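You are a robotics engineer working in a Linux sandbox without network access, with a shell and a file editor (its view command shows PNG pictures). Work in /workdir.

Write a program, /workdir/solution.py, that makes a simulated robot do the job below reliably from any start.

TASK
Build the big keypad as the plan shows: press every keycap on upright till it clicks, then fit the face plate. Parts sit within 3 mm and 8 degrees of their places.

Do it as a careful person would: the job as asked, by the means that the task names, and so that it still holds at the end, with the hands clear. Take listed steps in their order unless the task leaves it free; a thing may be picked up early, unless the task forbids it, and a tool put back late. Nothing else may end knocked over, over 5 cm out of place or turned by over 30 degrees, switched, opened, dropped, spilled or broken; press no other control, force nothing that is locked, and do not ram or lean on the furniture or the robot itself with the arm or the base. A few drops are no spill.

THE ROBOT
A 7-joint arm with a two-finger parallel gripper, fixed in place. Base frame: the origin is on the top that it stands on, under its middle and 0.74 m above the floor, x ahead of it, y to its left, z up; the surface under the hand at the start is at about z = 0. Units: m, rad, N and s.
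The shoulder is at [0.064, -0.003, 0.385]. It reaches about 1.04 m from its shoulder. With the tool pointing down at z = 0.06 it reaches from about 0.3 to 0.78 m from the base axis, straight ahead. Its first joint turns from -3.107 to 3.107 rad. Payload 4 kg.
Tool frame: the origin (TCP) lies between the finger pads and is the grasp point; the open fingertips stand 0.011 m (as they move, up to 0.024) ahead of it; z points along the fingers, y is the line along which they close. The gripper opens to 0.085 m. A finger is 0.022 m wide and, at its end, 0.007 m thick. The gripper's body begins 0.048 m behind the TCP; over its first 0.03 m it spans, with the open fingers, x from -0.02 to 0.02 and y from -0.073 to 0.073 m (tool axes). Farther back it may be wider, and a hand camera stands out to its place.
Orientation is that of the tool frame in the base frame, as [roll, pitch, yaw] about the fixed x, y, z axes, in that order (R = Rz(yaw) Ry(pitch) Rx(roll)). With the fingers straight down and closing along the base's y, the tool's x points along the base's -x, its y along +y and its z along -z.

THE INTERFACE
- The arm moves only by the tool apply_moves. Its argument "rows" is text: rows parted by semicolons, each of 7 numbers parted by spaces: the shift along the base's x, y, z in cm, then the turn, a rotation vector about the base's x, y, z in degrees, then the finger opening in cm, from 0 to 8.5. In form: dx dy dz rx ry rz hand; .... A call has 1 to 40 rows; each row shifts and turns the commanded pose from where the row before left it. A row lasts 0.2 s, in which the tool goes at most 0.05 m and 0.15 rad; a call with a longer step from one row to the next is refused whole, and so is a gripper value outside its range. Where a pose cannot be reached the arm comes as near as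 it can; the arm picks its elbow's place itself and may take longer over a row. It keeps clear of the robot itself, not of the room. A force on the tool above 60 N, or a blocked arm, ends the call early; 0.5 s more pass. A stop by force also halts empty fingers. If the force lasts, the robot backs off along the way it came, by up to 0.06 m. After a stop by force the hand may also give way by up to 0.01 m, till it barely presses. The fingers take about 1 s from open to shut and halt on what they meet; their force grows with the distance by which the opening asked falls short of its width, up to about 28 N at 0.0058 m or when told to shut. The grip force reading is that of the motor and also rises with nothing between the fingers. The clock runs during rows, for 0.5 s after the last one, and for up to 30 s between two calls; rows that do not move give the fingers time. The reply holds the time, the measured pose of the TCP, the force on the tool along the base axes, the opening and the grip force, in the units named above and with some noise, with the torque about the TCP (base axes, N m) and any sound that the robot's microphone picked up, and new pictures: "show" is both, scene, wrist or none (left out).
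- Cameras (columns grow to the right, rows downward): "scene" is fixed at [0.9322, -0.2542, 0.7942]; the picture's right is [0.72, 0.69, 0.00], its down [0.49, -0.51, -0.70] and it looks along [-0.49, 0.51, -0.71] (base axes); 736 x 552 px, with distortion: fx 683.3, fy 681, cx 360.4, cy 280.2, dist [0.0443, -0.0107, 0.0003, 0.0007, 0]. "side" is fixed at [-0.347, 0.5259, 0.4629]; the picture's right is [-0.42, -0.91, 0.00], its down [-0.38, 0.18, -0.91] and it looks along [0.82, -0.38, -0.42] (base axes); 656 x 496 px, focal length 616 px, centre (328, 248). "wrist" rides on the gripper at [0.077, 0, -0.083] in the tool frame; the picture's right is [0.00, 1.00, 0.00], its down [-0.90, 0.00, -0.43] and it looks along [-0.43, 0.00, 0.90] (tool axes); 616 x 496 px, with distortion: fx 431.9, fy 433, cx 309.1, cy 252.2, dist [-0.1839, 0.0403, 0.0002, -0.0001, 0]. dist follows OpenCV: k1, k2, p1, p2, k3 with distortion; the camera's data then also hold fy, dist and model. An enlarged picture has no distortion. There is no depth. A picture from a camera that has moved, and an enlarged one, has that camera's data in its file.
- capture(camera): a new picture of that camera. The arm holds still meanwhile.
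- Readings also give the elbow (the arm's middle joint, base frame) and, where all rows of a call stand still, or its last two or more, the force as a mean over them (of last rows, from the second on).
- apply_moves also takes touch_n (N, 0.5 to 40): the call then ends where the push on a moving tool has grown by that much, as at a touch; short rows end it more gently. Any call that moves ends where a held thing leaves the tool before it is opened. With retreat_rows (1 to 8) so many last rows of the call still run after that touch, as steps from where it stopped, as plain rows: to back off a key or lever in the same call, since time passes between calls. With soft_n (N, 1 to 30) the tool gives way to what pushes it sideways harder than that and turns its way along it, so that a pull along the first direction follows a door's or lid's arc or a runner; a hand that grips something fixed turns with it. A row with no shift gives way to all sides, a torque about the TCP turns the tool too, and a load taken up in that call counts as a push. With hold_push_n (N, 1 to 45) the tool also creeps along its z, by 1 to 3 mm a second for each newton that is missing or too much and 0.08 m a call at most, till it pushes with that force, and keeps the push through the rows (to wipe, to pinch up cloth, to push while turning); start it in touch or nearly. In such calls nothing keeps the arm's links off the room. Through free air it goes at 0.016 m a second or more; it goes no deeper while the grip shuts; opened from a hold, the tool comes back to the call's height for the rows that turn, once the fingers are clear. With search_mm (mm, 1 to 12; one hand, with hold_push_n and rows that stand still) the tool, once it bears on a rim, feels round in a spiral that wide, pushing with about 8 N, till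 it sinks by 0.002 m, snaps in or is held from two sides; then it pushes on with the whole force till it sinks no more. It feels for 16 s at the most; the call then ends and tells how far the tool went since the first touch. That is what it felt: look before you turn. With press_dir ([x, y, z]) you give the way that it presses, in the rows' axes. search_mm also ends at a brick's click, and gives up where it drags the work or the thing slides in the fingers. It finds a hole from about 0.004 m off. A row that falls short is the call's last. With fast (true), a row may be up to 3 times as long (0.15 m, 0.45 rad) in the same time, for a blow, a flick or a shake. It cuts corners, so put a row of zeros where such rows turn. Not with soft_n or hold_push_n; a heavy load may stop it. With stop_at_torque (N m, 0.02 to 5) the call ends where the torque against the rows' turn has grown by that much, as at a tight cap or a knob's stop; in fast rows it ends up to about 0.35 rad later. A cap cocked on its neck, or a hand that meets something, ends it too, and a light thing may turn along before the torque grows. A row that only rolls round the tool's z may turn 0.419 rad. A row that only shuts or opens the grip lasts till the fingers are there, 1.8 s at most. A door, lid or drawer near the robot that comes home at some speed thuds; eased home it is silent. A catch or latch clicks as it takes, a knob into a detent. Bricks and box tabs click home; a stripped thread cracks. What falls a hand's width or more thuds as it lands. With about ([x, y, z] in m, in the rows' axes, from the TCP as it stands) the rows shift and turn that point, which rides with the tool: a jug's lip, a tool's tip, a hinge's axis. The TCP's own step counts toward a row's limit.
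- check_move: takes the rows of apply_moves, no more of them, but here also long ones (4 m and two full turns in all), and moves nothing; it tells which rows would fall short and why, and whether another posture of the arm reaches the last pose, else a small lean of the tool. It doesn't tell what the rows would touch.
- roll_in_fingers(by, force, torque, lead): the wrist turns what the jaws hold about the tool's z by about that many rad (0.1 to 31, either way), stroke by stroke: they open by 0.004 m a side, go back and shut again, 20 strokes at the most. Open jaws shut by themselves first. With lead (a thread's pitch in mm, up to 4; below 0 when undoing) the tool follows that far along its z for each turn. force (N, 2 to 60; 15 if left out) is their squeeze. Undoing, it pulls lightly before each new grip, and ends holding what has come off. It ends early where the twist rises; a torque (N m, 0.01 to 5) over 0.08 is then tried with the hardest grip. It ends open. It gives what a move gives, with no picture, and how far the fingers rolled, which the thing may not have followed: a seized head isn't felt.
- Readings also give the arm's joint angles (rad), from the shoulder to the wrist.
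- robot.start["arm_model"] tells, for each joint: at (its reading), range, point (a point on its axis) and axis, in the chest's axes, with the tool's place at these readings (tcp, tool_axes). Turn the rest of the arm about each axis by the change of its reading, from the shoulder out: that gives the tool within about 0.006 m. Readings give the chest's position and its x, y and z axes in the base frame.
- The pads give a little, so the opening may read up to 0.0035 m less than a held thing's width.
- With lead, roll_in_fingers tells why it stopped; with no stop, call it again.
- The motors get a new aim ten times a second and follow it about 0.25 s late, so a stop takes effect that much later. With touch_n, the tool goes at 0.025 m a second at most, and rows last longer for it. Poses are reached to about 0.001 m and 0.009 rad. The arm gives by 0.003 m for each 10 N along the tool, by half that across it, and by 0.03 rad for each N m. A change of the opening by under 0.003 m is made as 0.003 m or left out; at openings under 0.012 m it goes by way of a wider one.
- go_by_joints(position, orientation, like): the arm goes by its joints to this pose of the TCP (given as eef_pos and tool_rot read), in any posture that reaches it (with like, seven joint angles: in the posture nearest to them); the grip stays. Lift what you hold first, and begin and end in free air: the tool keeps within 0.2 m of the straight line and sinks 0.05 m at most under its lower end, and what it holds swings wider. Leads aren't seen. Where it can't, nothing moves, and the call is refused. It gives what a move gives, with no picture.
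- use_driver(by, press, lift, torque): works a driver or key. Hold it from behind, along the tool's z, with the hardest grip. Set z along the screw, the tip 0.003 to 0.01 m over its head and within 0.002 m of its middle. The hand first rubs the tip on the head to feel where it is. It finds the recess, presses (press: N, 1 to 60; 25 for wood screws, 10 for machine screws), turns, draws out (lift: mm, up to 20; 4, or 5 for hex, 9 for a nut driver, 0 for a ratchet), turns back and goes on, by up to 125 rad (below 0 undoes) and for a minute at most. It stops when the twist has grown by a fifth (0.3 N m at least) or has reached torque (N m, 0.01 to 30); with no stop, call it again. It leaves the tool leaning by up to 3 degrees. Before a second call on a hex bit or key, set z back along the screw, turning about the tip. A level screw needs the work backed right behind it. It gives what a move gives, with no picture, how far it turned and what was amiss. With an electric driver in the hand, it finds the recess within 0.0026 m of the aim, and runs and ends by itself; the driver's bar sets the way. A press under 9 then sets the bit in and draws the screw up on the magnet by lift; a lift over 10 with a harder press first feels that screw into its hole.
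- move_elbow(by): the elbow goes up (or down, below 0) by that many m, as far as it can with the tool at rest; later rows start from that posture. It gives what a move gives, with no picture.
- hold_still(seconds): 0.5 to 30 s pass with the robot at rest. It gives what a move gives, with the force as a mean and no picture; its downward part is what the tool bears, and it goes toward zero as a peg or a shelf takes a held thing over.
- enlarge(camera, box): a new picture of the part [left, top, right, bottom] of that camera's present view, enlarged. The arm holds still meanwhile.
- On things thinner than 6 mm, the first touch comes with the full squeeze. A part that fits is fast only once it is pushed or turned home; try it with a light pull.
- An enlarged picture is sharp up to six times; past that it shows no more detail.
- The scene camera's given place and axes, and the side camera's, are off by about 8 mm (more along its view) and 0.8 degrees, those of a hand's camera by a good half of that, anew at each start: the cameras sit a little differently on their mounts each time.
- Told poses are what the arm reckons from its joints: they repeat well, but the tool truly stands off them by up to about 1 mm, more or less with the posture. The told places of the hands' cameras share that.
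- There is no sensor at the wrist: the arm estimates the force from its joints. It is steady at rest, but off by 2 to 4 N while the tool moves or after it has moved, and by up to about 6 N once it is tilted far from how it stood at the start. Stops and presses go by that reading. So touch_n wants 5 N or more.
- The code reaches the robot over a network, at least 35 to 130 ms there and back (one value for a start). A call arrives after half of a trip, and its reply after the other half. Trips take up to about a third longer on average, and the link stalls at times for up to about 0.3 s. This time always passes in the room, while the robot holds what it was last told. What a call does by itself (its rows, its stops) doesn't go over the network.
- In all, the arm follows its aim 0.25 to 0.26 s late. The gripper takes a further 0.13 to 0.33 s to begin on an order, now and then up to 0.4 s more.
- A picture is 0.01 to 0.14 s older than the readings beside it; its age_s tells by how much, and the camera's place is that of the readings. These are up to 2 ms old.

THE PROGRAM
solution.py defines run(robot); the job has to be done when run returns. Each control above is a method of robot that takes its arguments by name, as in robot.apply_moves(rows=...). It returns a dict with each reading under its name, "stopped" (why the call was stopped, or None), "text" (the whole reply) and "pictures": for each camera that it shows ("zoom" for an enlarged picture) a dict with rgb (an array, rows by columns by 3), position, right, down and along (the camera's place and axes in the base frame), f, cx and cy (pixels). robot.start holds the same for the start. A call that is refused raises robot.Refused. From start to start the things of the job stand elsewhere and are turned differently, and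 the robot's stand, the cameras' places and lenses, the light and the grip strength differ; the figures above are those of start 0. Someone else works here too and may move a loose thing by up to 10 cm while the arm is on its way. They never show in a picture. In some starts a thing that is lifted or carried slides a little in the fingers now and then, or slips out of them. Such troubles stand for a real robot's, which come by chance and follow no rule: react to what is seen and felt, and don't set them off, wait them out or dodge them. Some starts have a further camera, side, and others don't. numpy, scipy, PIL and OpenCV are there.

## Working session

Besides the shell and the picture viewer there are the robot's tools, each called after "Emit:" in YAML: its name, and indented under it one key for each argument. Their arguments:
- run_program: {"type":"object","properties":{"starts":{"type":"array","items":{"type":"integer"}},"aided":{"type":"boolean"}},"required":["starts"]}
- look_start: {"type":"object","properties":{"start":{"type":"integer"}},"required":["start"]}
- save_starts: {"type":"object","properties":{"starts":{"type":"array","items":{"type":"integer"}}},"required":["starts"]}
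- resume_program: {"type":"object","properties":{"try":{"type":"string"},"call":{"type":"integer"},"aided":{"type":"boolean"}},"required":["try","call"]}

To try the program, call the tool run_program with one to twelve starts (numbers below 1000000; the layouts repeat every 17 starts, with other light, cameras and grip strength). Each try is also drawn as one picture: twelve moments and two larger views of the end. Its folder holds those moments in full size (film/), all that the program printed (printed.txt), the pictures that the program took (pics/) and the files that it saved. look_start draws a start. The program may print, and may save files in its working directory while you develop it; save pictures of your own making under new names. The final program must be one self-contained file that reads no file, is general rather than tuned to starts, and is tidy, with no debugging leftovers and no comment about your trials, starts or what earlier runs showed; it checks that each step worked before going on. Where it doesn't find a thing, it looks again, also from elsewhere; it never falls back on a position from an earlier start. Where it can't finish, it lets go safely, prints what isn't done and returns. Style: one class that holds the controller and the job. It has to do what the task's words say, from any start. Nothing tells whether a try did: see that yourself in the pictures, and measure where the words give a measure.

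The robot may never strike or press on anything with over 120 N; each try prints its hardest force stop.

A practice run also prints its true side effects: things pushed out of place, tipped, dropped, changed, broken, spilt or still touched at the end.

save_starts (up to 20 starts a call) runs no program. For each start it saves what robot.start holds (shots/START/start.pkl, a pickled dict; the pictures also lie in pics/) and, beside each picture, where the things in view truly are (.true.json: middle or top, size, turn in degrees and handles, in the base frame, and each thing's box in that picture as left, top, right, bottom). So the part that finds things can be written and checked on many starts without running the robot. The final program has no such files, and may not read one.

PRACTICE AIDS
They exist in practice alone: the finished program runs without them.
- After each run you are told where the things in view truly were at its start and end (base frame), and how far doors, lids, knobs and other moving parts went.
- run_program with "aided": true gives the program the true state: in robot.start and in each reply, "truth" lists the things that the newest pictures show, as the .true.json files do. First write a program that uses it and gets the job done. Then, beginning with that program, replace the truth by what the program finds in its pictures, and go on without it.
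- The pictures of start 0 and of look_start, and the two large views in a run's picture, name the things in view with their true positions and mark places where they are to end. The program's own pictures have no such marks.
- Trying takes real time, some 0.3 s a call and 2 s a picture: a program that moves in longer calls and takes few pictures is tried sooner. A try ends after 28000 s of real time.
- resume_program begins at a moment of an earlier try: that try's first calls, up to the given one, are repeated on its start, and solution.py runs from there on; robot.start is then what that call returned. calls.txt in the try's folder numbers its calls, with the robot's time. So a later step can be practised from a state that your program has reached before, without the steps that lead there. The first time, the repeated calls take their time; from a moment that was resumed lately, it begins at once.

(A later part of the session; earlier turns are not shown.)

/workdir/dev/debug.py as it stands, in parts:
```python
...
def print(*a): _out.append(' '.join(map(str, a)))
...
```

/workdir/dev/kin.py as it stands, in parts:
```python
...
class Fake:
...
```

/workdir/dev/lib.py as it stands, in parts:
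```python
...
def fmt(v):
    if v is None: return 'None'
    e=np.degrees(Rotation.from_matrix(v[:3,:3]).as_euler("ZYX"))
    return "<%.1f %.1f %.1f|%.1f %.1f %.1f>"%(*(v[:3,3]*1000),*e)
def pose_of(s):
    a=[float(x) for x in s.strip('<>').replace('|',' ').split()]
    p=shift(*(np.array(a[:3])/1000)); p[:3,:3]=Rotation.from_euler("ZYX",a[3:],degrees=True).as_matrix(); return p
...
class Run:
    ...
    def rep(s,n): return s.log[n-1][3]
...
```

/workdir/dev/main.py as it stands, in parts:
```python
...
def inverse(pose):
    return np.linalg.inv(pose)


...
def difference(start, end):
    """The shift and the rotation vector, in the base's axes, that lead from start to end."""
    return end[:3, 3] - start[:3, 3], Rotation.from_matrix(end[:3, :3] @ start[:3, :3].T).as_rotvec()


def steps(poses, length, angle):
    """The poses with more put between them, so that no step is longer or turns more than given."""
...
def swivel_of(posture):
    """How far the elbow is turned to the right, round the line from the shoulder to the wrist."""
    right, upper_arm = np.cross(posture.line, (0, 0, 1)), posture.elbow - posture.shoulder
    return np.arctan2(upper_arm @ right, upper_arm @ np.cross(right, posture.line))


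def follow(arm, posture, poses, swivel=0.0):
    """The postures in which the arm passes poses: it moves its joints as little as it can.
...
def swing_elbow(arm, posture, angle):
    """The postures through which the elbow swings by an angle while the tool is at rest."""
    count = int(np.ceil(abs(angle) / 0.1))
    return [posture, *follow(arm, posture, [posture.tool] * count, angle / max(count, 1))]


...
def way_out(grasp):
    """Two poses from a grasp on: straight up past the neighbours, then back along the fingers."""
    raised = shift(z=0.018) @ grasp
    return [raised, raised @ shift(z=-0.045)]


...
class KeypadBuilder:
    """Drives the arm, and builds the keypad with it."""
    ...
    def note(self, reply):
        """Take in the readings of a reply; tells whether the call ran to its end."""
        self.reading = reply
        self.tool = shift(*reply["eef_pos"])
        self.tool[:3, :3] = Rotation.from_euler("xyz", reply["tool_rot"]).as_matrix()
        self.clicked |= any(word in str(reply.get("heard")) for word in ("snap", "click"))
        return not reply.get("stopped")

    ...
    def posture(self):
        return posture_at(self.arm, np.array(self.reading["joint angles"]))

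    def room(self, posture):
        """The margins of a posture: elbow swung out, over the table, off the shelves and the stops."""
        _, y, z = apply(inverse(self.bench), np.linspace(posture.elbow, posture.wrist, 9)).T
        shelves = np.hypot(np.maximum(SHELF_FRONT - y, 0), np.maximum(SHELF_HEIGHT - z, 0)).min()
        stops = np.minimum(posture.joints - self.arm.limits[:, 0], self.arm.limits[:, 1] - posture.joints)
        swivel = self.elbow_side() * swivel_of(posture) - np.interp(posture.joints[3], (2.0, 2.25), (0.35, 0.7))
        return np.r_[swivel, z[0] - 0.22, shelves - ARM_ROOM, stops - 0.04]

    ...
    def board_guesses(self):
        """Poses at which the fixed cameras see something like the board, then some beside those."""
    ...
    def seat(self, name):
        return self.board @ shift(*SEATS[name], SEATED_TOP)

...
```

Emit:
run_program:
  starts: [1,3,6,13,8,10]

```text
start 1: the program ran to its end; ended at 847 s after 487 calls; force stops 0; side effects: none; picture: runs/015_start1/film.png
truly, at the start (base frame, m): face plate middle [0.328, -0.67, 0.018], turned -89.0 degrees; number keycap middle [0.239, -0.04, 0.012], turned -82.0 degrees; clear keycap middle [0.239, -0.1, 0.012], turned -95.0 degrees; number keycap middle [0.239, -0.16, 0.012], turned -6.0 degrees; number keycap middle [0.239, -0.22, 0.012], turned -102.0 degrees; number keycap middle [0.311, -0.04, 0.012], turned -96.0 degrees; number keycap middle [0.311, -0.1, 0.012], turned -178.0 degrees; confirm keycap middle [0.311, -0.16, 0.012], turned -86.0 degrees; number keycap middle [0.311, -0.22, 0.012], turned -76.0 degrees; number keycap middle [0.19, -0.583, 0.012], turned -96.0 degrees; number keycap middle [0.191, -0.643, 0.012], turned -83.0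 degrees; cancel keycap middle [0.192, -0.703, 0.012], turned -92.0 degrees; number keycap middle [0.194, -0.763, 0.012], turned 4.0 degrees
truly, at the end (base frame, m): face plate middle [0.328, -0.67, 0.018], turned -89.0 degrees; number keycap middle [0.208, -0.337, 0.042], turned -90.0 degrees; clear keycap middle [0.25, -0.463, 0.042], turned -90.0 degrees; number keycap middle [0.292, -0.379, 0.042], turned -90.0 degrees; number keycap middle [0.249, -0.253, 0.018], turned 70.0 degrees; number keycap middle [0.25, -0.337, 0.042], turned -90.0 degrees; number keycap middle [0.292, -0.337, 0.042], turned -90.0 degrees; confirm keycap middle [0.208, -0.463, 0.042], turned -90.0 degrees; number keycap middle [0.25, -0.421, 0.042], turned -91.0 degrees; number keycap middle [0.292, -0.421, 0.042], turned -90.0 degrees; number keycap middle [0.208, -0.379, 0.042], turned -90.0 degrees; cancel keycap middle [0.292, -0.463, 0.042], turned -90.0 degrees; number keycap middle [0.25, -0.379, 0.042], turned -90.0 degrees; switch board middle [0.27, -0.4, 0.029], turned -90.0 degrees; small keycap tray middle [0.275, -0.13, 0.006], turned -90.0 degrees; keypad plan middle [0.558, -0.387, 0.133], turned -90.0 degrees
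Not done: keycaps 9 are not on, so the face plate is not fitted either. cpu 234 t 847

start 3: the program ran to its end; ended at 619 s after 441 calls; force stops 0; side effects: none; picture: runs/015_start3/film.png
truly, at the start (base frame, m): face plate middle [0.719, 0.345, 0.018], turned -1.0 degrees; number keycap middle [0.09, 0.243, 0.012], turned 6.0 degrees; clear keycap middle [0.15, 0.241, 0.012], turned -7.0 degrees; number keycap middle [0.209, 0.238, 0.012], turned 82.0 degrees; number keycap middle [0.269, 0.236, 0.012], turned -14.0 degrees; number keycap middle [0.092, 0.315, 0.012], turned -8.0 degrees; number keycap middle [0.152, 0.313, 0.012], turned -90.0 degrees; confirm keycap middle [0.212, 0.31, 0.012], turned 2.0 degrees; number keycap middle [0.272, 0.308, 0.012], turned 12.0 degrees; number keycap middle [0.628, 0.21, 0.012], turned -8.0 degrees; number keycap middle [0.681, 0.219, 0.012], turned -83.0 degrees; cancel keycap middle [0.759, 0.19, 0.012], turned -148.0 degrees; number keycap middle [0.82, 0.22, 0.012], turned 28.0 degrees; switch board middle [0.45, 0.27, 0.029], turned 0.0 degrees; large keycap tray middle [0.719, 0.311, 0.006], turned -1.0 degrees; keypad plan middle [0.45, 0.57, 0.133], turned 0.0 degrees
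truly, at the end (base frame, m): face plate middle [0.45, 0.269, 0.052], turned -1.0 degrees; number keycap middle [0.386, 0.208, 0.042], turned 0.0 degrees; clear keycap middle [0.513, 0.249, 0.042], turned -1.0 degrees; number keycap middle [0.429, 0.291, 0.042], turned -1.0 degrees; number keycap middle [0.47, 0.207, 0.042], turned -1.0 degrees; number keycap middle [0.387, 0.25, 0.042], turned -1.0 degrees; number keycap middle [0.387, 0.292, 0.042], turned 0.0 degrees; confirm keycap middle [0.512, 0.207, 0.042], turned -1.0 degrees; number keycap middle [0.471, 0.249, 0.042], turned -1.0 degrees; number keycap middle [0.471, 0.291, 0.042], turned -1.0 degrees; number keycap middle [0.428, 0.207, 0.042], turned -1.0 degrees; cancel keycap middle [0.513, 0.291, 0.042], turned 0.0 degrees; number keycap middle [0.429, 0.249, 0.042], turned 0.0 degrees; switch board middle [0.45, 0.269, 0.029], turned -1.0 degrees; small keycap tray middle [0.181, 0.275, 0.006], turned -2.0 degrees; keypad plan middle [0.45, 0.57, 0.133], turned 0.0 degrees
The keypad is built. cpu 66 t 619

start 6: the program ran to its end; ended at 929 s after 705 calls; force stops 0; side effects: none; picture: runs/015_start6/film.png
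truly, at the start (base frame, m): face plate middle [0.72, 0.339, 0.018], turned 0.0 degrees; number keycap middle [0.09, 0.239, 0.012], turned 8.0 degrees; clear keycap middle [0.15, 0.239, 0.012], turned -5.0 degrees; number keycap middle [0.21, 0.239, 0.012], turned 84.0 degrees; number keycap middle [0.27, 0.239, 0.012], turned -12.0 degrees; number keycap middle [0.09, 0.311, 0.012], turned -6.0 degrees; number keycap middle [0.15, 0.311, 0.012], turned -88.0 degrees; confirm keycap middle [0.21, 0.311, 0.012], turned 4.0 degrees; number keycap middle [0.27, 0.311, 0.012], turned 14.0 degrees; number keycap middle [0.63, 0.203, 0.012], turned -7.0 degrees; number keycap middle [0.69, 0.203, 0.012], turned 6.0 degrees; cancel keycap middle [0.75, 0.203, 0.012], turned -3.0 degrees; number keycap middle [0.854, 0.145, 0.008], turned 123.0 degrees; switch board middle [0.45, 0.27, 0.029], turned 0.0 degrees
truly, at the end (base frame, m): face plate middle [0.721, 0.338, 0.018], turned 0.0 degrees; number keycap middle [0.387, 0.208, 0.042], turned 0.0 degrees; clear keycap middle [0.513, 0.25, 0.042], turned 0.0 degrees; number keycap middle [0.429, 0.292, 0.042], turned 0.0 degrees; number keycap middle [0.471, 0.208, 0.042], turned 0.0 degrees; number keycap middle [0.387, 0.25, 0.042], turned 0.0 degrees; number keycap middle [0.387, 0.292, 0.042], turned 1.0 degrees; confirm keycap middle [0.513, 0.208, 0.042], turned 0.0 degrees; number keycap middle [0.471, 0.25, 0.042], turned 0.0 degrees; number keycap middle [0.471, 0.292, 0.042], turned 0.0 degrees; number keycap middle [0.419, 0.214, 0.044], turned -1.0 degrees; cancel keycap middle [0.513, 0.292, 0.042], turned 0.0 degrees; number keycap middle [0.429, 0.25, 0.042], turned -1.0 degrees; switch board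 middle [0.45, 0.27, 0.029], turned 0.0 degrees; small keycap tray middle [0.18, 0.275, 0.006], turned 0.0 degrees; keypad plan middle [0.45, 0.57, 0.133], turned 0.0 degrees
Not done: keycaps 8 are not on, so the face plate is not fitted either. cpu 124 t 929

start 13: the program ran to its end; ended at 833 s after 595 calls; force stops 0; side effects: none; picture: runs/015_start13/film.png
truly, at the start (base frame, m): face plate middle [0.759, 0.347, 0.018], turned 0.0 degrees; number keycap middle [0.14, 0.239, 0.012], turned 8.0 degrees; clear keycap middle [0.2, 0.239, 0.012], turned -5.0 degrees; number keycap middle [0.26, 0.239, 0.012], turned 84.0 degrees; number keycap middle [0.32, 0.239, 0.012], turned -12.0 degrees; number keycap middle [0.14, 0.311, 0.012], turned -6.0 degrees; number keycap middle [0.2, 0.311, 0.012], turned -88.0 degrees; confirm keycap middle [0.26, 0.311, 0.012], turned 4.0 degrees; number keycap middle [0.32, 0.311, 0.012], turned 14.0 degrees; number keycap middle [0.668, 0.211, 0.012], turned -7.0 degrees; number keycap middle [0.907, 0.198, 0.008], turned -97.0 degrees; cancel keycap middle [0.788, 0.21, 0.012], turned -3.0 degrees; number keycap middle [0.744, 0.101, 0.008], turned -87.0 degrees; switch board middle [0.5, 0.27, 0.029], turned 0.0 degrees; keypad plan middle [0.5, 0.57, 0.133], turned 0.0 degrees; small keycap tray middle [0.23, 0.275, 0.006], turned 0.0 degrees
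truly, at the end (base frame, m): face plate middle [0.759, 0.347, 0.018], turned 0.0 degrees; number keycap middle [0.437, 0.208, 0.042], turned 0.0 degrees; clear keycap middle [0.563, 0.25, 0.042], turned 0.0 degrees; number keycap middle [0.479, 0.292, 0.042], turned 0.0 degrees; number keycap middle [0.521, 0.208, 0.042], turned 0.0 degrees; number keycap middle [0.343, 0.311, 0.02], turned 8.0 degrees; number keycap middle [0.437, 0.292, 0.042], turned 0.0 degrees; confirm keycap middle [0.563, 0.208, 0.042], turned 0.0 degrees; number keycap middle [0.319, 0.311, 0.012], turned 13.0 degrees; number keycap middle [0.521, 0.292, 0.042], turned 0.0 degrees; number keycap middle [0.479, 0.208, 0.042], turned 0.0 degrees; cancel keycap middle [0.563, 0.292, 0.042], turned 0.0 degrees; number keycap middle [0.479, 0.25, 0.042], turned 0.0 degrees; switch board middle [0.5, 0.27, 0.029], turned 0.0 degrees; small keycap tray middle [0.23, 0.275, 0.006], turned 0.0 degrees; large keycap tray middle [0.759, 0.313, 0.006], turned 0.0 degrees
Not done: keycaps 4, 6 are not on, so the face plate is not fitted either. cpu 184 t 832

start 8: the program ran to its end; ended at 537 s after 372 calls; force stops 0; side effects: none; picture: runs/015_start8/film.png
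truly, at the start (base frame, m): face plate middle [0.709, 0.333, 0.018], turned 2.0 degrees; number keycap middle [0.09, 0.239, 0.012], turned 8.0 degrees; clear keycap middle [0.15, 0.239, 0.012], turned -5.0 degrees; number keycap middle [0.21, 0.239, 0.012], turned 84.0 degrees; number keycap middle [0.27, 0.239, 0.012], turned -12.0 degrees; number keycap middle [0.09, 0.311, 0.012], turned -6.0 degrees; number keycap middle [0.15, 0.311, 0.012], turned -88.0 degrees; confirm keycap middle [0.21, 0.311, 0.012], turned 4.0 degrees; number keycap middle [0.27, 0.311, 0.012], turned 14.0 degrees; number keycap middle [0.623, 0.194, 0.012], turned -5.0 degrees; number keycap middle [0.683, 0.196, 0.012], turned 8.0 degrees; cancel keycap middle [0.743, 0.198, 0.012], turned -1.0 degrees; number keycap middle [0.818, 0.194, 0.012], turned -19.0 degrees; switch board middle [0.45, 0.27, 0.029], turned 0.0 degrees; keypad plan middle [0.432, 0.564, 0.133], turned 1.0 degrees; small keycap tray middle [0.18, 0.275, 0.006], turned 0.0 degrees
truly, at the end (base frame, m): face plate middle [0.45, 0.269, 0.052], turned -1.0 degrees; number keycap middle [0.387, 0.207, 0.042], turned 0.0 degrees; clear keycap middle [0.513, 0.248, 0.042], turned 0.0 degrees; number keycap middle [0.429, 0.291, 0.042], turned 3.0 degrees; number keycap middle [0.471, 0.206, 0.042], turned 0.0 degrees; number keycap middle [0.387, 0.249, 0.042], turned 0.0 degrees; number keycap middle [0.387, 0.291, 0.042], turned 0.0 degrees; confirm keycap middle [0.513, 0.206, 0.042], turned 2.0 degrees; number keycap middle [0.471, 0.248, 0.042], turned 0.0 degrees; number keycap middle [0.471, 0.29, 0.042], turned 0.0 degrees; number keycap middle [0.429, 0.207, 0.042], turned -1.0 degrees; cancel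 keycap middle [0.513, 0.29, 0.042], turned 0.0 degrees; number keycap middle [0.429, 0.249, 0.042], turned 0.0 degrees; switch board middle [0.45, 0.269, 0.029], turned 0.0 degrees; small keycap tray middle [0.18, 0.275, 0.006], turned 0.0 degrees; keypad plan middle [0.432, 0.564, 0.133], turned 1.0 degrees
The keypad is built. cpu 49 t 536

start 10: the program ran to its end; ended at 886 s after 627 calls; force stops 0; side effects: none; picture: runs/015_start10/film.png
truly, at the start (base frame, m): face plate middle [0.71, 0.324, 0.018], turned -1.0 degrees; number keycap middle [0.09, 0.239, 0.012], turned 8.0 degrees; clear keycap middle [0.15, 0.239, 0.012], turned -5.0 degrees; number keycap middle [0.21, 0.239, 0.012], turned 84.0 degrees; number keycap middle [0.27, 0.239, 0.012], turned -12.0 degrees; number keycap middle [0.09, 0.311, 0.012], turned -6.0 degrees; number keycap middle [0.15, 0.311, 0.012], turned -88.0 degrees; confirm keycap middle [0.21, 0.311, 0.012], turned 4.0 degrees; number keycap middle [0.27, 0.311, 0.012], turned 14.0 degrees; number keycap middle [0.618, 0.189, 0.012], turned -8.0 degrees; number keycap middle [0.676, 0.199, 0.012], turned -156.0 degrees; cancel keycap middle [0.738, 0.187, 0.012], turned -4.0 degrees; number keycap middle [0.814, 0.191, 0.012], turned -70.0 degrees; switch board middle [0.45, 0.27, 0.029], turned 0.0 degrees; large keycap tray middle [0.71, 0.29, 0.006], turned -1.0 degrees; keypad plan middle [0.47, 0.56, 0.133], turned 2.0 degrees
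truly, at the end (base frame, m): 
Not done: keycaps 7, Confirm are not on, so the face plate is not fitted either. cpu 140 t 886
```

```bash
cd /workdir/runs; for s in 1 6 13 10; do echo == $s; grep -n "DROP at\|^press_on.*False\|STOCK missing \['\|^pick_key.*None\|EXC\|LIMIT" 015_start$s/trace.txt | cut -c1-150 | awk -F: '{k=$2$3; if (k!=p) print; p=k}' | head -40; done
```

```text
== 1
8:  STOCK missing ['3', 'Cancel', '5', '8'] plate False
31:DROP at row 2 of 9 [0.2318, -0.3528, 0.097]
35:press_on(9:0.09<239.8 -220.5 20.5|-102.4 0.0 0.0> <0.5 0.0 13.2|90.0 -0.1 179.8>) #56-60 t96 -> False
38:  STOCK missing ['9'] plate True
167:DROP at row 1 of 10 [0.2089, -0.5279, 0.0967]
171:press_on(8:0.09<191.1 -643.4 20.8|-83.1 0.0 0.0> <0.6 0.0 13.1|0.1 0.0 179.8>) #261-265 t539 -> False
173:  STOCK missing ['9'] plate True
226:DROP at row 1 of 11 [0.3304, -0.1465, 0.0982]
230:press_on(4:0.10<312.2 -40.3 20.5|-96.3 0.0 0.0> <-0.2 0.0 14.3|90.0 0.1 -175.5>) #351-355 t670 -> False
232:  STOCK missing ['9'] plate True
== 6
11:  STOCK missing ['3', 'Cancel', '5', '8'] plate False
32:DROP at row 7 of 12 [0.514, 0.2072, 0.0971]
36:press_on(Confirm:0.14<210.2 311.3 20.8|3.5 0.0 0.0> <0.5 0.0 13.3|89.9 -0.5 -179.9>) #57-61 t92 -> False
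41:pick_key(Confirm:0.10<448.0 250.3 48.0|-0.1 -12.8 0.2>) #64-67 t104 -> None
47:pick_key(Confirm:0.10<447.6 250.2 47.9|-0.0 -12.8 0.2>) #67-75 t116 -> None
53:pick_key(Confirm:0.15<447.7 249.6 47.9|-0.1 -12.6 -0.0>) #79-82 t128 -> None
85:DROP at row 8 of 11 [0.3858, 0.2506, 0.0977]
89:press_on(4:0.10<90.2 311.5 20.8|-6.5 0.0 0.0> <-0.2 0.0 12.8|90.2 -0.1 179.9>) #131-135 t205 -> False
94:pick_key(4:0.09<391.6 247.0 54.1|2.5 18.7 13.3>) #138-141 t215 -> None
159:DROP at row 8 of 10 [0.4278, 0.2089, 0.097]
163:press_on(8:0.09<690.4 203.3 20.6|5.6 0.0 0.0> <-0.2 0.0 12.2|89.8 -0.3 -180.0>) #245-249 t360 -> False
166:  STOCK missing ['8'] plate True
301:press_on(7:0.09<90.0 239.5 20.6|7.6 0.0 0.0> <0.8 0.0 14.1|90.2 -0.1 -175.3>) #418-452 t640 -> False
331:press_on(7:0.00<533.4 98.5 16.6|-78.5 0.0 0.0> <0.0 0.0 13.7|90.1 0.2 -179.9>) #459-493 t683 -> False
360:press_on(7:0.00<531.0 98.3 16.7|-78.4 0.0 0.0> <0.2 0.0 12.7|89.6 0.3 -179.7>) #501-534 t725 -> False
388:press_on(7:0.00<528.4 98.9 16.6|-78.4 0.0 0.0> <-0.1 0.0 13.6|89.9 0.5 -179.8>) #541-576 t767 -> False
417:press_on(7:0.00<529.2 99.0 16.6|-78.4 0.0 0.0> <-0.8 0.0 13.0|89.8 0.2 179.9>) #583-616 t808 -> False
438:pick_key(Clear:0.18<150.3 239.4 20.6|-5.5 0.0 0.0>) #642-650 t852 -> None
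440:  STOCK missing ['8'] plate True
464:press_on(5:0.10<853.7 145.3 16.6|122.4 0.0 0.0> <-3.3 0.0 19.9|-90.3 -0.1 -159.8>) #684-693 t911 -> False
466:  STOCK missing ['8'] plate True
== 13
9:  STOCK missing ['3', 'Cancel', '5', '8'] plate False
13:  STOCK missing ['5'] plate True
39:DROP at row 2 of 9 [0.4541, 0.2285, 0.0976]
43:press_on(9:0.09<321.7 238.5 21.1|-11.7 0.0 0.0> <-0.0 0.0 13.4|90.0 0.1 -180.0>) #70-74 t109 -> False
80:pick_key(4:0.10<141.7 311.2 21.0|-5.7 0.0 0.0>) #126-134 t195 -> None
87:DROP at row 5 of 11 [0.404, 0.2728, 0.0971]
91:press_on(4:0.10<151.1 340.6 20.7|-3.2 0.0 0.0> <0.9 0.0 13.4|90.0 -0.2 179.8>) #144-148 t216 -> False
93:  STOCK missing ['4'] plate True
142:pick_key(6:0.09<322.2 311.4 19.5|14.3 0.0 0.0>) #220-223 t325 -> None
144:  STOCK missing ['4', '6'] plate True
152:  STOCK missing ['4'] plate True
193:pick_key(6:0.07<324.0 310.5 15.4|13.7 0.0 0.0>) #295-298 t432 -> None
195:  STOCK missing ['4', '6'] plate True
203:  STOCK missing ['4'] plate True
206:pick_key(6:0.07<323.4 310.4 16.2|13.4 0.0 0.0>) #313-316 t457 -> None
208:  STOCK missing ['4', '6'] plate True
216:  STOCK missing ['4'] plate True
219:pick_key(6:0.07<323.8 310.0 15.5|13.6 0.0 0.0>) #331-334 t482 -> None
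221:  STOCK missing ['4', '6'] plate True
229:  STOCK missing ['4'] plate True
232:pick_key(6:0.06<324.2 310.0 14.8|13.6 0.0 0.0>) #349-352 t506 -> None
234:  STOCK missing ['4', '6'] plate True
242:  STOCK missing ['4'] plate True
245:pick_key(6:0.06<324.0 310.3 15.0|13.6 0.0 0.0>) #367-370 t531 -> None
247:  STOCK missing ['4', '6'] plate True
255:  STOCK missing ['4'] plate True
258:pick_key(6:0.04<323.9 310.2 15.4|13.6 0.0 0.0>) #385-388 t556 -> None
260:  STOCK missing ['4', '6'] plate True
268:  STOCK missing ['4'] plate True
271:pick_key(6:0.06<324.0 310.1 14.9|13.7 0.0 0.0>) #403-406 t581 -> None
321:DROP at row 4 of 19 [0.2859, 0.3213, 0.0979]
325:press_on(1:0.09<201.9 311.1 21.0|-87.7 0.0 0.0> <0.5 0.0 13.9|-180.0 0.2 -179.8>) #485-489 t693 -> False
328:  STOCK missing ['4', '6'] plate True
375:press_on(8:0.09<907.4 196.9 18.3|-96.4 0.0 0.0> <-3.1 0.0 16.2|90.3 0.2 144.9>) #559-568 t802 -> False
== 10
8:  STOCK missing ['3', 'Cancel', '5', '8'] plate False
34:DROP at row 9 of 14 [0.5292, 0.099, 0.0966]
38:press_on(Confirm:0.08<209.9 310.5 20.8|3.5 0.0 0.0> <-0.4 0.0 12.5|90.1 0.3 179.8>) #62-66 t97 -> False
41:  STOCK missing ['Confirm'] plate True
171:DROP at row 3 of 8 [0.4706, 0.2901, 0.0964]
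175:press_on(3:0.10<617.5 189.4 20.5|-8.3 0.0 0.0> <-0.3 0.0 12.5|90.3 -0.2 179.8>) #269-273 t395 -> False
177:  STOCK missing ['Confirm'] plate True
180:pick_key(3:0.09<508.4 270.9 48.4|0.2 -0.1 -13.9>) #276-279 t405 -> None
186:pick_key(3:0.09<508.2 271.7 48.2|0.2 -0.1 -13.9>) #279-288 t419 -> None
188:  STOCK missing ['Confirm'] plate True
191:pick_key(3:0.09<508.4 271.8 48.2|0.0 0.1 -13.2>) #291-294 t431 -> None
256:DROP at row 7 of 11 [0.387, 0.2093, 0.0978]
260:press_on(7:0.09<90.0 238.8 21.0|7.6 0.0 0.0> <-0.3 0.0 14.3|89.8 0.2 -175.2>) #397-401 t577 -> False
263:  STOCK missing ['7', 'Confirm'] plate True
```

View /workdir/runs/015_start10/film.png

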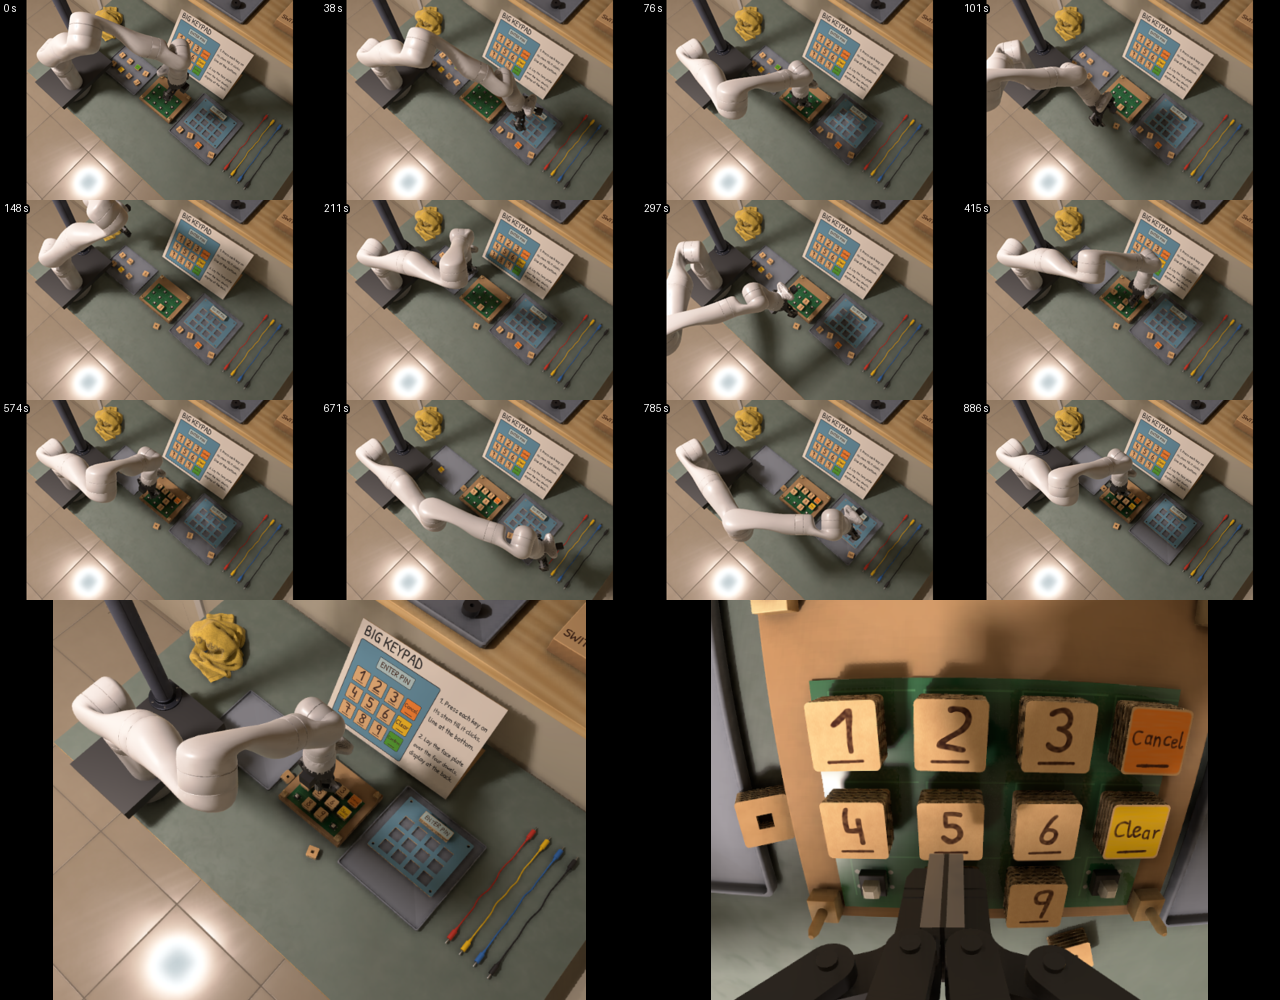

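```bash
cd /workdir/dev; cat > slides.py <<'EOF'
import glob,re,sys
import numpy as np
from lib import pose_of, difference
for d in sorted(glob.glob('/workdir/runs/01[0-5]_*')):
    try: L=open(d+'/trace.txt').read().split('\n')
    except: continue
    out=[]
    for l in L:
        m=re.match(r'\s*measure_held_key\((\w+):\S*?(<[^>]*>) (<[^>]*>)\) #(\d+)-\d+ t\d+ -> (<[^>]*>|None)',l)
        if m:
            if m[5]=='None': out.append('%s None'%m[1]); continue
            a,b=pose_of(m[3]),pose_of(m[5]); s,r=difference(a,b)
            if np.linalg.norm(s)>0.0017 or np.linalg.norm(r)>0.08: out.append('%s %s r%.0f'%(m[1],np.round(s*1000,1).tolist(),np.degrees(np.linalg.norm(r))))
    if out: print(d.split('/')[-1],'; '.join(out)[:260])
EOF
python3 slides.py
```

```text
012_start11 4 [0.9, -0.1, -1.5] r1
012_start12 9 [1.1, 1.3, -0.2] r0
012_start20 Clear [0.1, 1.7, -0.7] r2
012_start8 Confirm [-0.3, 1.6, 0.7] r0
013_start102 2 [1.3, 1.5, 0.1] r0
013_start105 6 [0.7, 1.6, -0.2] r0; Cancel [0.5, 1.6, 0.4] r0
013_start106 4 [1.0, 0.8, -1.3] r1
013_start107 4 [1.3, 1.6, -1.3] r1; 8 [0.2, 1.8, 0.0] r1
014_start5 4 [1.8, 0.8, -0.8] r1
015_start6 7 [-2.5, -0.4, 1.7] r2; 7 [-1.4, 0.0, 1.1] r2
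```

```bash
cd /workdir/runs; sed -n 366,378p 015_start13/trace.txt | cut -c1-220; echo; sed -n 452,467p 015_start6/trace.txt | cut -c1-220; tail -3 015_start6/trace.txt | cut -c1-200
```

```text
press_on(Cancel:0.16<789.1 209.2 21.6|-3.1 0.0 0.0> <0.8 0.0 15.5|-0.0 -10.3 -179.9>) #541-552 t779 -> True
  approach([plan(side 1 lean 35 depth 10.5 cost 1.19) plan(side 1 lean 40 depth 10.5 cost 1.27) plan(side 3 lean -35 depth 10.5 cost 1.29) plan(side 1 lean 45 depth 10.5 cost 1.36) plan(side 1 lean 35 depth 7.0 cost 1.40
  measure_key(view 8 <907.9 197.5 17.1|-96.4 0.0 0.0> [0 1 2 3 4 5]) #555-555 t782 -> <907.4 196.9 18.3|-96.4 0.8 1.1>
  grasp(plan(side 1 lean 35 depth 10.5 cost 1.19) <907.4 196.9 18.3|-96.4 0.0 0.0> 0.028) #555-559 t790 -> <-3.1 0.0 16.2|90.3 0.2 144.9>
pick_key(8:0.09<907.4 196.9 18.3|-96.4 0.0 0.0>) #552-559 t790 -> <-3.1 0.0 16.2|90.3 0.2 144.9>
      #564 apply_moves {'touch_n': 6} pos [0.5747, 0.0971, 0.0326] F [-0.1, -1.1, 0.0] w 0.0281 heard None went None stop: stopped in row 20: the force on the tool changed by as much as was asked; the commanded pose now 
      #565 apply_moves {'touch_n': 6} pos [0.5747, 0.0973, 0.0326] F [0.5, -0.9, -0.2] w 0.0281 heard None went None stop: stopped in row 3: the force on the tool changed by as much as was asked; the commanded pose now l
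    put_down_here() #562-568 t802 -> None
  set_aside(8:0.09<907.4 196.9 18.3|-96.4 0.0 0.0> <-3.1 0.0 16.2|90.3 0.2 144.9>) #559-568 t802 -> None
press_on(8:0.09<907.4 196.9 18.3|-96.4 0.0 0.0> <-3.1 0.0 16.2|90.3 0.2 144.9>) #559-568 t802 -> False
  approach([..139] 0.038) #568-570 t806 -> plan(side 1 lean 0 depth 10.5 cost 0.08)
  measure_key(view 8 <581.7 98.6 15.8|-79.6 0.0 0.0> [0 1 2 3 4 5]) #571-571 t806 -> <581.7 97.3 17.1|-79.0 -0.0 0.2>
  grasp(plan(side 1 lean 0 depth 10.5 cost 0.08) <581.7 97.3 17.1|-79.0 0.0 0.0> 0.028) #571-575 t813 -> <-0.4 0.0 13.2|90.0 -0.3 179.7>

      #675 apply_moves {'touch_n': 11} pos [0.5129, 0.2501, 0.0748] F [0.3, 0.7, 2.6] w 0.0 heard None went None stop: stopped in row 8: the force on the tool changed by as much as was asked; the commanded pose now lies 
      #676 apply_moves {'hold_push_n': 28} pos [0.5132, 0.2498, 0.0736] F [-5.7, -2.7, 28.4] w 0.0 heard snap went None stop: None
  press_home(Clear) #671-677 t885 -> True
press_on(Clear:0.18<221.0 235.4 20.7|3.1 0.0 0.0> <-0.5 0.0 13.3|90.3 -0.1 -179.9>) #660-677 t885 -> True
  approach([..24] 0.038) #677-679 t889 -> plan(side 3 lean 20 depth 10.5 cost 0.52)
  measure_key(view 5 <854.0 145.2 16.4|122.4 0.0 0.0> [0 1 2 3 4 5]) #680-680 t889 -> <853.7 145.3 16.6|122.4 -0.2 -0.5>
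  grasp(plan(side 3 lean 20 depth 10.5 cost 0.52) <853.7 145.3 16.6|122.4 0.0 0.0> 0.028) #680-684 t896 -> <-3.3 0.0 19.9|-90.3 -0.1 -159.8>
pick_key(5:0.10<853.7 145.3 16.6|122.4 0.0 0.0>) #677-684 t896 -> <-3.3 0.0 19.9|-90.3 -0.1 -159.8>
      #689 apply_moves {'touch_n': 6} pos [0.4285, 0.2539, 0.076] F [-0.7, 1.6, 0.1] w 0.028 heard None went None stop: stopped in row 9: the force on the tool changed by as much as was asked; the commanded pose now lies
      #690 apply_moves {'touch_n': 6} pos [0.4285, 0.2538, 0.0755] F [-0.4, 0.8, 1.3] w 0.028 heard None went None stop: stopped in row 2: the force on the tool changed by as much as was asked; the commanded pose now lie
    put_down_here() #687-693 t911 -> None
  set_aside(5:0.10<853.7 145.3 16.6|122.4 0.0 0.0> <-3.3 0.0 19.9|-90.3 -0.1 -159.8>) #686-693 t911 -> None
press_on(5:0.10<853.7 145.3 16.6|122.4 0.0 0.0> <-3.3 0.0 19.9|-90.3 -0.1 -159.8>) #684-693 t911 -> False
take_stock(view) #696-696 t917 -> None
  STOCK missing ['8'] plate True
      #700 apply_moves {'touch_n': 11} pos [0.4287, 0.2518, 0.075] F [-0.3, 0.3, 1.8] w 0.0 heard None went None stop: stopped in row 8: the force on the tool changed by as much as was asked; the commanded pose now lies 
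      #701 apply_moves {'hold_push_n': 28} pos [0.4288, 0.2516, 0.0732] F [-4.9, -2.9, 27.6] w 0.0 heard snap went None stop: None
press_home(5) #696-702 t929 -> True
Not done: keycaps 8 are not on, so the face plate is not fitted either.
```

```bash
cd /workdir/dev; python3 calls.py 015_start6/ 683 694 j 2>&1 | cut -c1-230 | head -30; cat calls.py
```

```text
683 apply 1 t895.0 E [ 0.479 -0.04   0.39 ] W [0.761 0.085 0.327] <851.0 142.5 36.5|32.1 -20.2 -179.8> w 0.028 F 19.8 [-0.2, -0.2, 4.9]   
684 apply 4 t896.5 E [ 0.472 -0.066  0.44 ] W [0.746 0.078 0.384] <837.0 133.7 93.2|32.3 -20.2 179.7> w 0.028 F 20.3 [0.3, 1.3, -0.9]   
685 check_move 
686 apply 27 t902.6 E [0.35  0.175 0.635] W [0.428 0.362 0.395] <428.6 254.4 104.2|-90.7 -20.3 -179.6> w 0.028 F 20.0 [0.3, 2.2, -0.2]   
687 apply 1 t903.4 E [0.35  0.175 0.635] W [0.428 0.362 0.395] <428.8 254.4 104.3|-90.7 -20.3 -179.6> w 0.028 F 19.5 [0.3, 2.3, -0.2]   
688 apply 1 t904.6 E [0.35  0.175 0.635] W [0.428 0.362 0.395] <428.8 254.4 104.3|-90.7 -20.3 -179.6> w 0.028 F 19.8 [0.3, 2.2, -0.2]   
689 apply 21 t907.1 E [0.349 0.195 0.621] W [0.428 0.361 0.366] <428.5 253.9 76.0|-90.7 -20.3 -179.6> w 0.028 F 19.8 [-0.7, 1.6, 0.1]   row 9: the force on the tool changed by as much as was asked; th
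690 apply 14 t908.0 E [0.349 0.195 0.621] W [0.428 0.361 0.366] <428.5 253.8 75.5|-90.7 -20.3 -179.6> w 0.028 F 19.7 [-0.4, 0.8, 1.3]   row 2: the force on the tool changed by as much as was asked; th
691 apply 1 t908.8 E [0.349 0.195 0.621] W [0.429 0.362 0.367] <428.9 254.4 76.5|-90.7 -20.4 -179.7> w 0.028 F 19.8 [0.2, 0.5, 1.0]   
692 apply 1 t909.9 E [0.349 0.195 0.621] W [0.429 0.362 0.367] <428.9 254.4 76.5|-90.7 -20.4 -179.7> w 0.036 F 0.0 [0.4, 1.3, 0.9]   
693 apply 2 t910.9 E [0.327 0.184 0.653] W [0.428 0.378 0.427] <428.7 270.3 136.7|-90.7 -20.3 -179.6> w 0.036 F 0.0 [0.0, 1.3, 0.6]   
694 check_move 
from lib import *
R=Run(sys.argv[1]); a,b=map(int,sys.argv[2:4])
for n,name,kw,rep,_ in R.log[a-1:b]:
    if 'eef_pos' not in rep or name in('capture','enlarge'): print(n,name,str(rep.get('would fall short',''))[:100]); continue
    T=tool_of(rep); w=apply(T,(0,0,-0.3095)); e=np.array(rep['elbow'])
    print(n,name[:5],len(kw.get('rows','').split(';')),'t%.1f'%rep['time'],'E',e.round(3),'W',w.round(3),fmt(T),'w',rep['gripper_width'],'F',rep['finger_force'],rep['wrist_force'] if len(sys.argv)>4 else '',rep['joint angles'] if len(sys.argv)>5 else '',rep.get('heard') or '',str(rep['stopped'] or '')[11:75])
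```

```bash
cd /workdir/dev; python3 calls.py 015_start6/ 683 688 f j 2>&1 | cut -c1-250; cat kin.py | head -60
```

```text
683 apply 1 t895.0 E [ 0.479 -0.04   0.39 ] W [0.761 0.085 0.327] <851.0 142.5 36.5|32.1 -20.2 -179.8> w 0.028 F 19.8 [-0.2, -0.2, 4.9] [-0.073, 1.573, -1.121, 0.522, 1.108, 1.002, 0.182]  
684 apply 4 t896.5 E [ 0.472 -0.066  0.44 ] W [0.746 0.078 0.384] <837.0 133.7 93.2|32.3 -20.2 179.7> w 0.028 F 20.3 [0.3, 1.3, -0.9] [-0.138, 1.454, -1.096, 0.684, 1.091, 1.023, 0.101]  
685 check_move 
686 apply 27 t902.6 E [0.35  0.175 0.635] W [0.428 0.362 0.395] <428.6 254.4 104.2|-90.7 -20.3 -179.6> w 0.028 F 20.0 [0.3, 2.2, -0.2] [0.56, 0.941, -0.36, 1.595, 0.634, 1.023, -2.841]  
687 apply 1 t903.4 E [0.35  0.175 0.635] W [0.428 0.362 0.395] <428.8 254.4 104.3|-90.7 -20.3 -179.6> w 0.028 F 19.5 [0.3, 2.3, -0.2] [0.56, 0.941, -0.36, 1.595, 0.634, 1.023, -2.841]  
688 apply 1 t904.6 E [0.35  0.175 0.635] W [0.428 0.362 0.395] <428.8 254.4 104.3|-90.7 -20.3 -179.6> w 0.028 F 19.8 [0.3, 2.2, -0.2] [0.56, 0.941, -0.36, 1.595, 0.634, 1.023, -2.841]  
from lib import *
import time
def truth(i):
    out={}
    for f in glob.glob(f'/workdir/shots/{i}/pics/*.true.json'):
        for t in json.load(open(f))['things']:
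            if 'centre' in t: t['middle']=t['centre']; t['turn']=t.get('yaw',0); out[(t['name'],tuple(t['middle']))]=t
    return list(out.values())
class Fake:
    class Refused(Exception): pass
    def __init__(s,i):
        s.start=pickle.load(open(f'/workdir/shots/{i}/start.pkl','rb')); s.arm=arm_model(s.start)
        s.p=posture_at(s.arm,np.array(s.start['joint angles'])); s.t=0; s.worst=9; s.swings=0; s.w=0.085; s.checks=0; s.lim=9
        T=truth(i); b=([t for t in T if t['name']=='switch board']+[dict(middle=(0.27,-0.40),turn=-90) if i==1 else dict(middle=(0.45,0.27),turn=0)])[0]
        s.board=shift(*b['middle'][:2],0.0285)@turn(z=np.radians(b['turn'])); s.T=T; s.watch(s.p); s.first=s.worst
    def watch(s,p):
        _,y,z=apply(inverse(s.board),np.vstack([np.linspace(p.elbow,p.wrist,15),np.linspace(p.elbow,p.shoulder,9)])).T
        d=np.hypot(np.maximum(0.055-y,0),np.maximum(0.652-z,0)).min()
        s.lim=min(s.lim,np.minimum(p.joints-s.arm.limits[:,0],s.arm.limits[:,1]-p.joints).min())
        s.worst=min(s.worst,d)
    def reply(s):
        return {'eef_pos':s.p.tool[:3,3].tolist(),'tool_rot':Rotation.from_matrix(s.p.tool[:3,:3]).as_euler('xyz').tolist(),'joint angles':s.p.joints.tolist(),'stopped':None,'gripper_width':s.w}
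    def path(s,rows):
        T=s.p.tool; out=[]
        for row in rows.split(';'):
            r=np.array(row.split(),float); T=shift(*(T[:3,3]+r[:3]/100))@turn(*np.radians(r[3:6]))@shift(*-T[:3,3])@T; out.append(T)
        s.w=max(r[6]/100,0.028); assert len(out)<=40,len(out); return out
    def apply_moves(s,rows,**k):
        s.watch(s.p); P=s.path(rows)
        for p in follow(s.arm,s.p,steps([s.p.tool]+P,0.03,0.08)): s.p=p; s.watch(p)
        s.t+=0.6+0.2*len(P); return s.reply()
    def check_move(s,rows):
        s.checks+=1; P=s.path(rows); return {}
    def move_elbow(s,by):
        z=s.p.elbow[2]+by; s.swings+=1; sg=np.sign(swivel_of(s.p))*-np.sign(by)
        for _ in range(100):
            if (s.p.elbow[2]-z)*by>=0 or (by>0 and abs(swivel_of(s.p))<0.2): break
            s.p=swing_elbow(s.arm,s.p,0.03*sg)[-1]; s.watch(s.p)
        s.t+=2; return s.reply()
    def go_by_joints(s,position,orientation,like):
        s.dev=0
        for q in np.linspace(s.p.joints,like,20): p=posture_at(s.arm,q); s.watch(p); s.dev=max(s.dev,np.linalg.norm(p.tool[:3,3]-position))
        s.p=p; s.t+=4; return s.reply()
    def capture(s,camera): return {'pictures':s.start['pictures']}
if __name__=='__main__':
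  for i in map(int,sys.argv[1:] or range(17)):
    t0=time.process_time(); F=Fake(i); b=KeypadBuilder(F); b.bench=next(b.board_guesses()); err=fmt(inverse(F.board)@b.bench); b.take_up_stance()
    b.board=F.board; log=['stance %.2f t%.0f'%(swivel_of(b.posture()),F.t)]
    for tw,le in((0, 0.5), (0, -0.2), (-1.5, 0.15), (0, 0.15), (1.5, 0.15)):
        if not b.look_at(apply(b.board,(0,-0.02,0)),0.22,tw,le): log.append('nolook')
    for x,y in LOOKOUTS[:3]:
        if not b.look_at(apply(b.board,(x,y,-0.013)),0.3): log.append('nolook%s'%x)
    log.append('t%.0f sw%d'%(F.t,F.swings))
    ks=[t for t in F.T if 'keycap' in t['name'] and 'tray' not in t['name']]
    for n,t in zip(SEATS,ks): b.keys[n]=SimpleNamespace(name=n,score=0,pose=shift(*t['middle'])@shift(z=0.0075)@turn(z=np.radians(t['turn'])))
    t=[t for t in F.T if t['name']=='face plate'][0]; b.plate=shift(*t['middle'][:2],t['foot_top_z'][0]+0.007)@turn(z=np.radians(t['turn']))
    while b.keys:
        n=b.next_key(list(b.keys)); pl=b.approach(b.plan_key(n),KEY_OPENING); k=b.keys.pop(n)
        if not pl: log.append('NOAPPROACH'+fmt(k.pose)); continue
        held=b.grasp(pl,k.pose,0.028); d=b.can_place(b.seat(n)@inverse(held),b.board_obstacles())
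```

```bash
cd /workdir/dev; sed -n 60,80p kin.py; cat > t41.py <<'EOF'
from kin import *
F=Fake(6); b=KeypadBuilder(F); print(F.arm.limits.T)
R=Run('015_start6/'); b.bench=next(b.board_guesses()); b.board=R.board
b.note(R.rep(686)); F.p=b.posture(); print(fmt(b.tool), fmt(F.p.tool))
held=pose_of('<-3.3 0.0 19.9|-90.3 -0.1 -159.8>'); placed=b.seat('5')@inverse(held)
print(np.round(b.room(F.p),2), swivel_of(F.p))
for p in follow(b.arm,F.p,steps([b.tool,placed,*way_out(placed)],0.06,0.3)): print(np.round(b.room(p),3))
for sw in (0.3,-0.3,0.6): print(sw,np.round(b.room(swing_elbow(b.arm,F.p,sw)[-1]),2))
EOF
python3 t41.py
```

```text
        held=b.grasp(pl,k.pose,0.028); d=b.can_place(b.seat(n)@inverse(held),b.board_obstacles())
        if d and not b.carry(held,b.seat(n),KEY_HEIGHT): log.append('NOCARRY')
        if not d:
            b.set_aside(k,held); 
            if n not in b.keys: log.append('NOASIDE')
        else: b.seated.add(n)
        if pl.lean or pl.cost>0.4 : log.append('%d/%.0f/%.1f%s'%(pl.side,np.degrees(pl.lean),pl.cost,'' if d else '*'))
    D=shift(*DISPLAY[:2],DISPLAY_HEIGHT); pl=b.approach(b.plan_grasps('plate',b.plate@D,b.plate_seat()@D,(0,2),(0.016,),DISPLAY_OPENING),DISPLAY_OPENING)
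    log.append('plate %d/%.0f/%.1f'%(pl.side,np.degrees(pl.lean),pl.cost) if pl else 'NOPLATE')
    print(i,err,len(ks),'shelf %.3f/%.3f lim %.2f dev %.2f swings %d t %.0f cpu %.0f'%(F.first,F.worst,F.lim,getattr(F,'dev',0),F.swings,F.t,time.process_time()-t0),' '.join(log),flush=True)
[[-3.05433 -2.19911 -3.05433  0.03491 -3.05433 -2.04204 -3.05433]
 [ 3.05433  2.19911  3.05433  2.53073  3.05433  2.04204  3.05433]]
<428.6 254.4 104.2|-90.7 -20.3 -179.6> <428.9 254.2 104.0|-90.7 -20.3 -179.6>
[-0.05  0.39  0.04  2.45  1.22  2.65  0.9   2.38  0.98  0.17] 0.3043917290157874
[-0.046  0.386  0.045  2.454  1.219  2.654  0.894  2.38   0.98   0.173]
[-0.049  0.364  0.051  2.444  1.156  2.676  0.897  2.355  1.038  0.146]
[-0.046  0.376  0.048  2.451  1.189  2.663  0.895  2.369  1.008  0.162]
[-0.034  0.396  0.035  2.444  1.248  2.631  0.944  2.413  0.904  0.196]
0.3 [ 0.26  0.35  0.09  2.64  1.12  2.31  0.9   2.11  0.81 -0.03]
-0.3 [-0.34  0.4  -0.    2.24  1.26  3.01  0.89  2.7   1.09  0.43]
0.6 [ 0.56  0.3   0.13  2.77  0.97  2.01  0.91  1.89  0.6  -0.16]
```

```bash
cd /workdir/dev; cat > slides2.py <<'EOF'
import glob,re,sys
import numpy as np
from lib import pose_of, difference, inverse
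for d in sorted(glob.glob('/workdir/runs/0*_*')):
    try: L=open(d+'/trace.txt').read().split('\n')
    except: continue
    out=[]; on=False
    for l in L:
        if l.startswith('pick_plate') and 'None' not in l: on=True; continue
        m=re.match(r'\s*fit_plate\(view (<[^>]*>) 0.45\) #(\d+)-\d+ t\d+ -> (<[^>]*>|None)',l)
        if m and on:
            on=False
            if m[3]=='None': out.append('None'); continue
            a,b=pose_of(m[1]),pose_of(m[3]); s,r=difference(a,b); out.append('%s %s'%(np.round(s*1000,1).tolist(),np.round(np.degrees(r),1).tolist()))
    if out: print(d.split('/')[-1],'; '.join(out)[:200])
EOF
python3 slides2.py
```

```text
012_start10 [-0.6, 0.8, 0.0] [-0.0, -0.4, -0.2]
012_start11 [-0.2, 0.7, 0.2] [-0.0, -0.1, -0.0]
012_start12 [-0.1, -0.2, 0.0] [0.1, -0.1, 0.2]
012_start14 [-0.6, 0.1, -2.7] [-0.1, -0.3, -0.8]
012_start16 [-0.5, 0.2, 0.3] [0.1, 0.1, -0.2]
012_start20 [-0.4, 0.3, -0.1] [0.3, -0.2, -0.1]
012_start35 [-0.2, -0.1, 0.0] [-0.0, 0.1, 0.1]
012_start7 [-1.1, 0.8, -6.4] [0.5, -0.5, -0.5]
012_start8 [-0.2, 0.4, -0.1] [0.1, -0.1, 0.0]
012_start9 [0.4, -0.1, -0.1] [0.1, -0.2, -0.1]
013_start100 [-0.6, 0.3, -0.1] [-0.0, -0.0, -0.9]
013_start101 [0.4, 0.2, -6.5] [0.2, -0.3, -0.3]
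013_start102 [-0.3, 0.3, -0.2] [-0.1, -0.1, -0.0]
013_start103 [1.0, 0.6, -0.4] [-0.1, 0.1, -0.4]
013_start104 [-0.4, 0.9, 0.6] [0.2, -0.1, 0.0]
013_start105 [0.0, 1.7, -2.6] [0.4, -0.2, -0.1]
013_start106 [-0.1, 0.9, 0.7] [0.0, -0.2, -0.0]
013_start107 [-0.7, 0.2, 0.3] [-0.1, -0.2, -1.0]
013_start108 [-0.5, 0.6, 0.3] [-0.0, -0.1, -0.1]
013_start109 [-0.1, 0.4, -0.2] [0.1, -0.1, 0.0]
013_start110 [-0.2, 0.8, 0.0] [-0.1, -0.4, -0.1]
013_start111 [-0.4, 0.6, 1.0] [-0.0, -0.3, -0.3]
014_start0 [-0.3, 0.4, 0.3] [0.0, 0.0, 0.0]
014_start2 [-0.3, 0.1, -0.3] [-0.3, 0.0, -0.1]
014_start4 [-0.6, 0.4, -0.4] [-0.1, -0.1, -0.0]
014_start5 [-0.7, -0.3, -6.3] [-0.2, -0.6, -0.2]
015_start3 [-1.4, -0.2, -2.7] [0.1, -0.1, -0.5]
015_start8 [-0.1, 0.4, 0.1] [-0.2, 0.0, -0.1]
```

```bash
cd /workdir/runs; cat 01[2-5]_*/trace.txt | grep "heard" | sed -E 's/.*#[0-9]+ ([a-z_]+) (\{[^}]*\}).* w ([0-9.]+) heard (.*) went.*/\1 \2 \4/' | grep -v move_elbow | sort | uniq -c | sort -rn | head -20; cat 01[2-5]_*/trace.txt | grep "hold_push" | grep -v "heard snap" | cut -c1-200 | head
```

```text
    952 apply_moves {'touch_n': 11} None
    297 apply_moves {'hold_push_n': 28} snap
    105 apply_moves {'touch_n': 11} snap
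     90 apply_moves {'touch_n': 6} None
     35 apply_moves {'hold_push_n': 45} None
     35 apply_moves {'hold_push_n': 37} None
     35 apply_moves {'hold_push_n': 28} None
     27 go_by_joints {} None
     26 apply_moves {} None
      2 apply_moves {'hold_push_n': 11, 'search_mm': 4} None
      #245 apply_moves {'hold_push_n': 28} pos [0.3853, 0.2081, 0.0732] F [-5.4, -3.8, 26.8] w 0.0 heard None went None stop: None
      #246 apply_moves {'hold_push_n': 37} pos [0.3853, 0.2081, 0.0731] F [-6.9, -5.7, 38.7] w 0.0 heard None went None stop: None
      #247 apply_moves {'hold_push_n': 45} pos [0.3853, 0.2082, 0.0731] F [-8.0, -6.4, 43.7] w 0.0 heard None went None stop: None
      #75 apply_moves {'hold_push_n': 28} pos [0.5142, 0.2073, 0.0734] F [-6.6, -5.1, 28.7] w 0.0 heard None went None stop: None
      #76 apply_moves {'hold_push_n': 37} pos [0.5142, 0.2073, 0.0733] F [-8.9, -6.8, 36.7] w 0.0 heard None went None stop: None
      #77 apply_moves {'hold_push_n': 45} pos [0.5143, 0.2073, 0.0733] F [-11.0, -8.2, 44.7] w 0.0 heard None went None stop: None
      #181 apply_moves {'hold_push_n': 28} pos [0.4714, 0.2909, 0.0737] F [-6.6, -5.2, 28.3] w 0.0 heard None went None stop: None
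      #182 apply_moves {'hold_push_n': 37} pos [0.4714, 0.291, 0.0736] F [-8.4, -7.1, 36.3] w 0.0 heard None went None stop: None
      #183 apply_moves {'hold_push_n': 45} pos [0.4713, 0.291, 0.0735] F [-10.3, -8.9, 44.2] w 0.0 heard None went None stop: None
      #265 apply_moves {'hold_push_n': 28} pos [0.5134, 0.2916, 0.0732] F [-7.2, -5.0, 29.1] w 0.0 heard None went None stop: None
```

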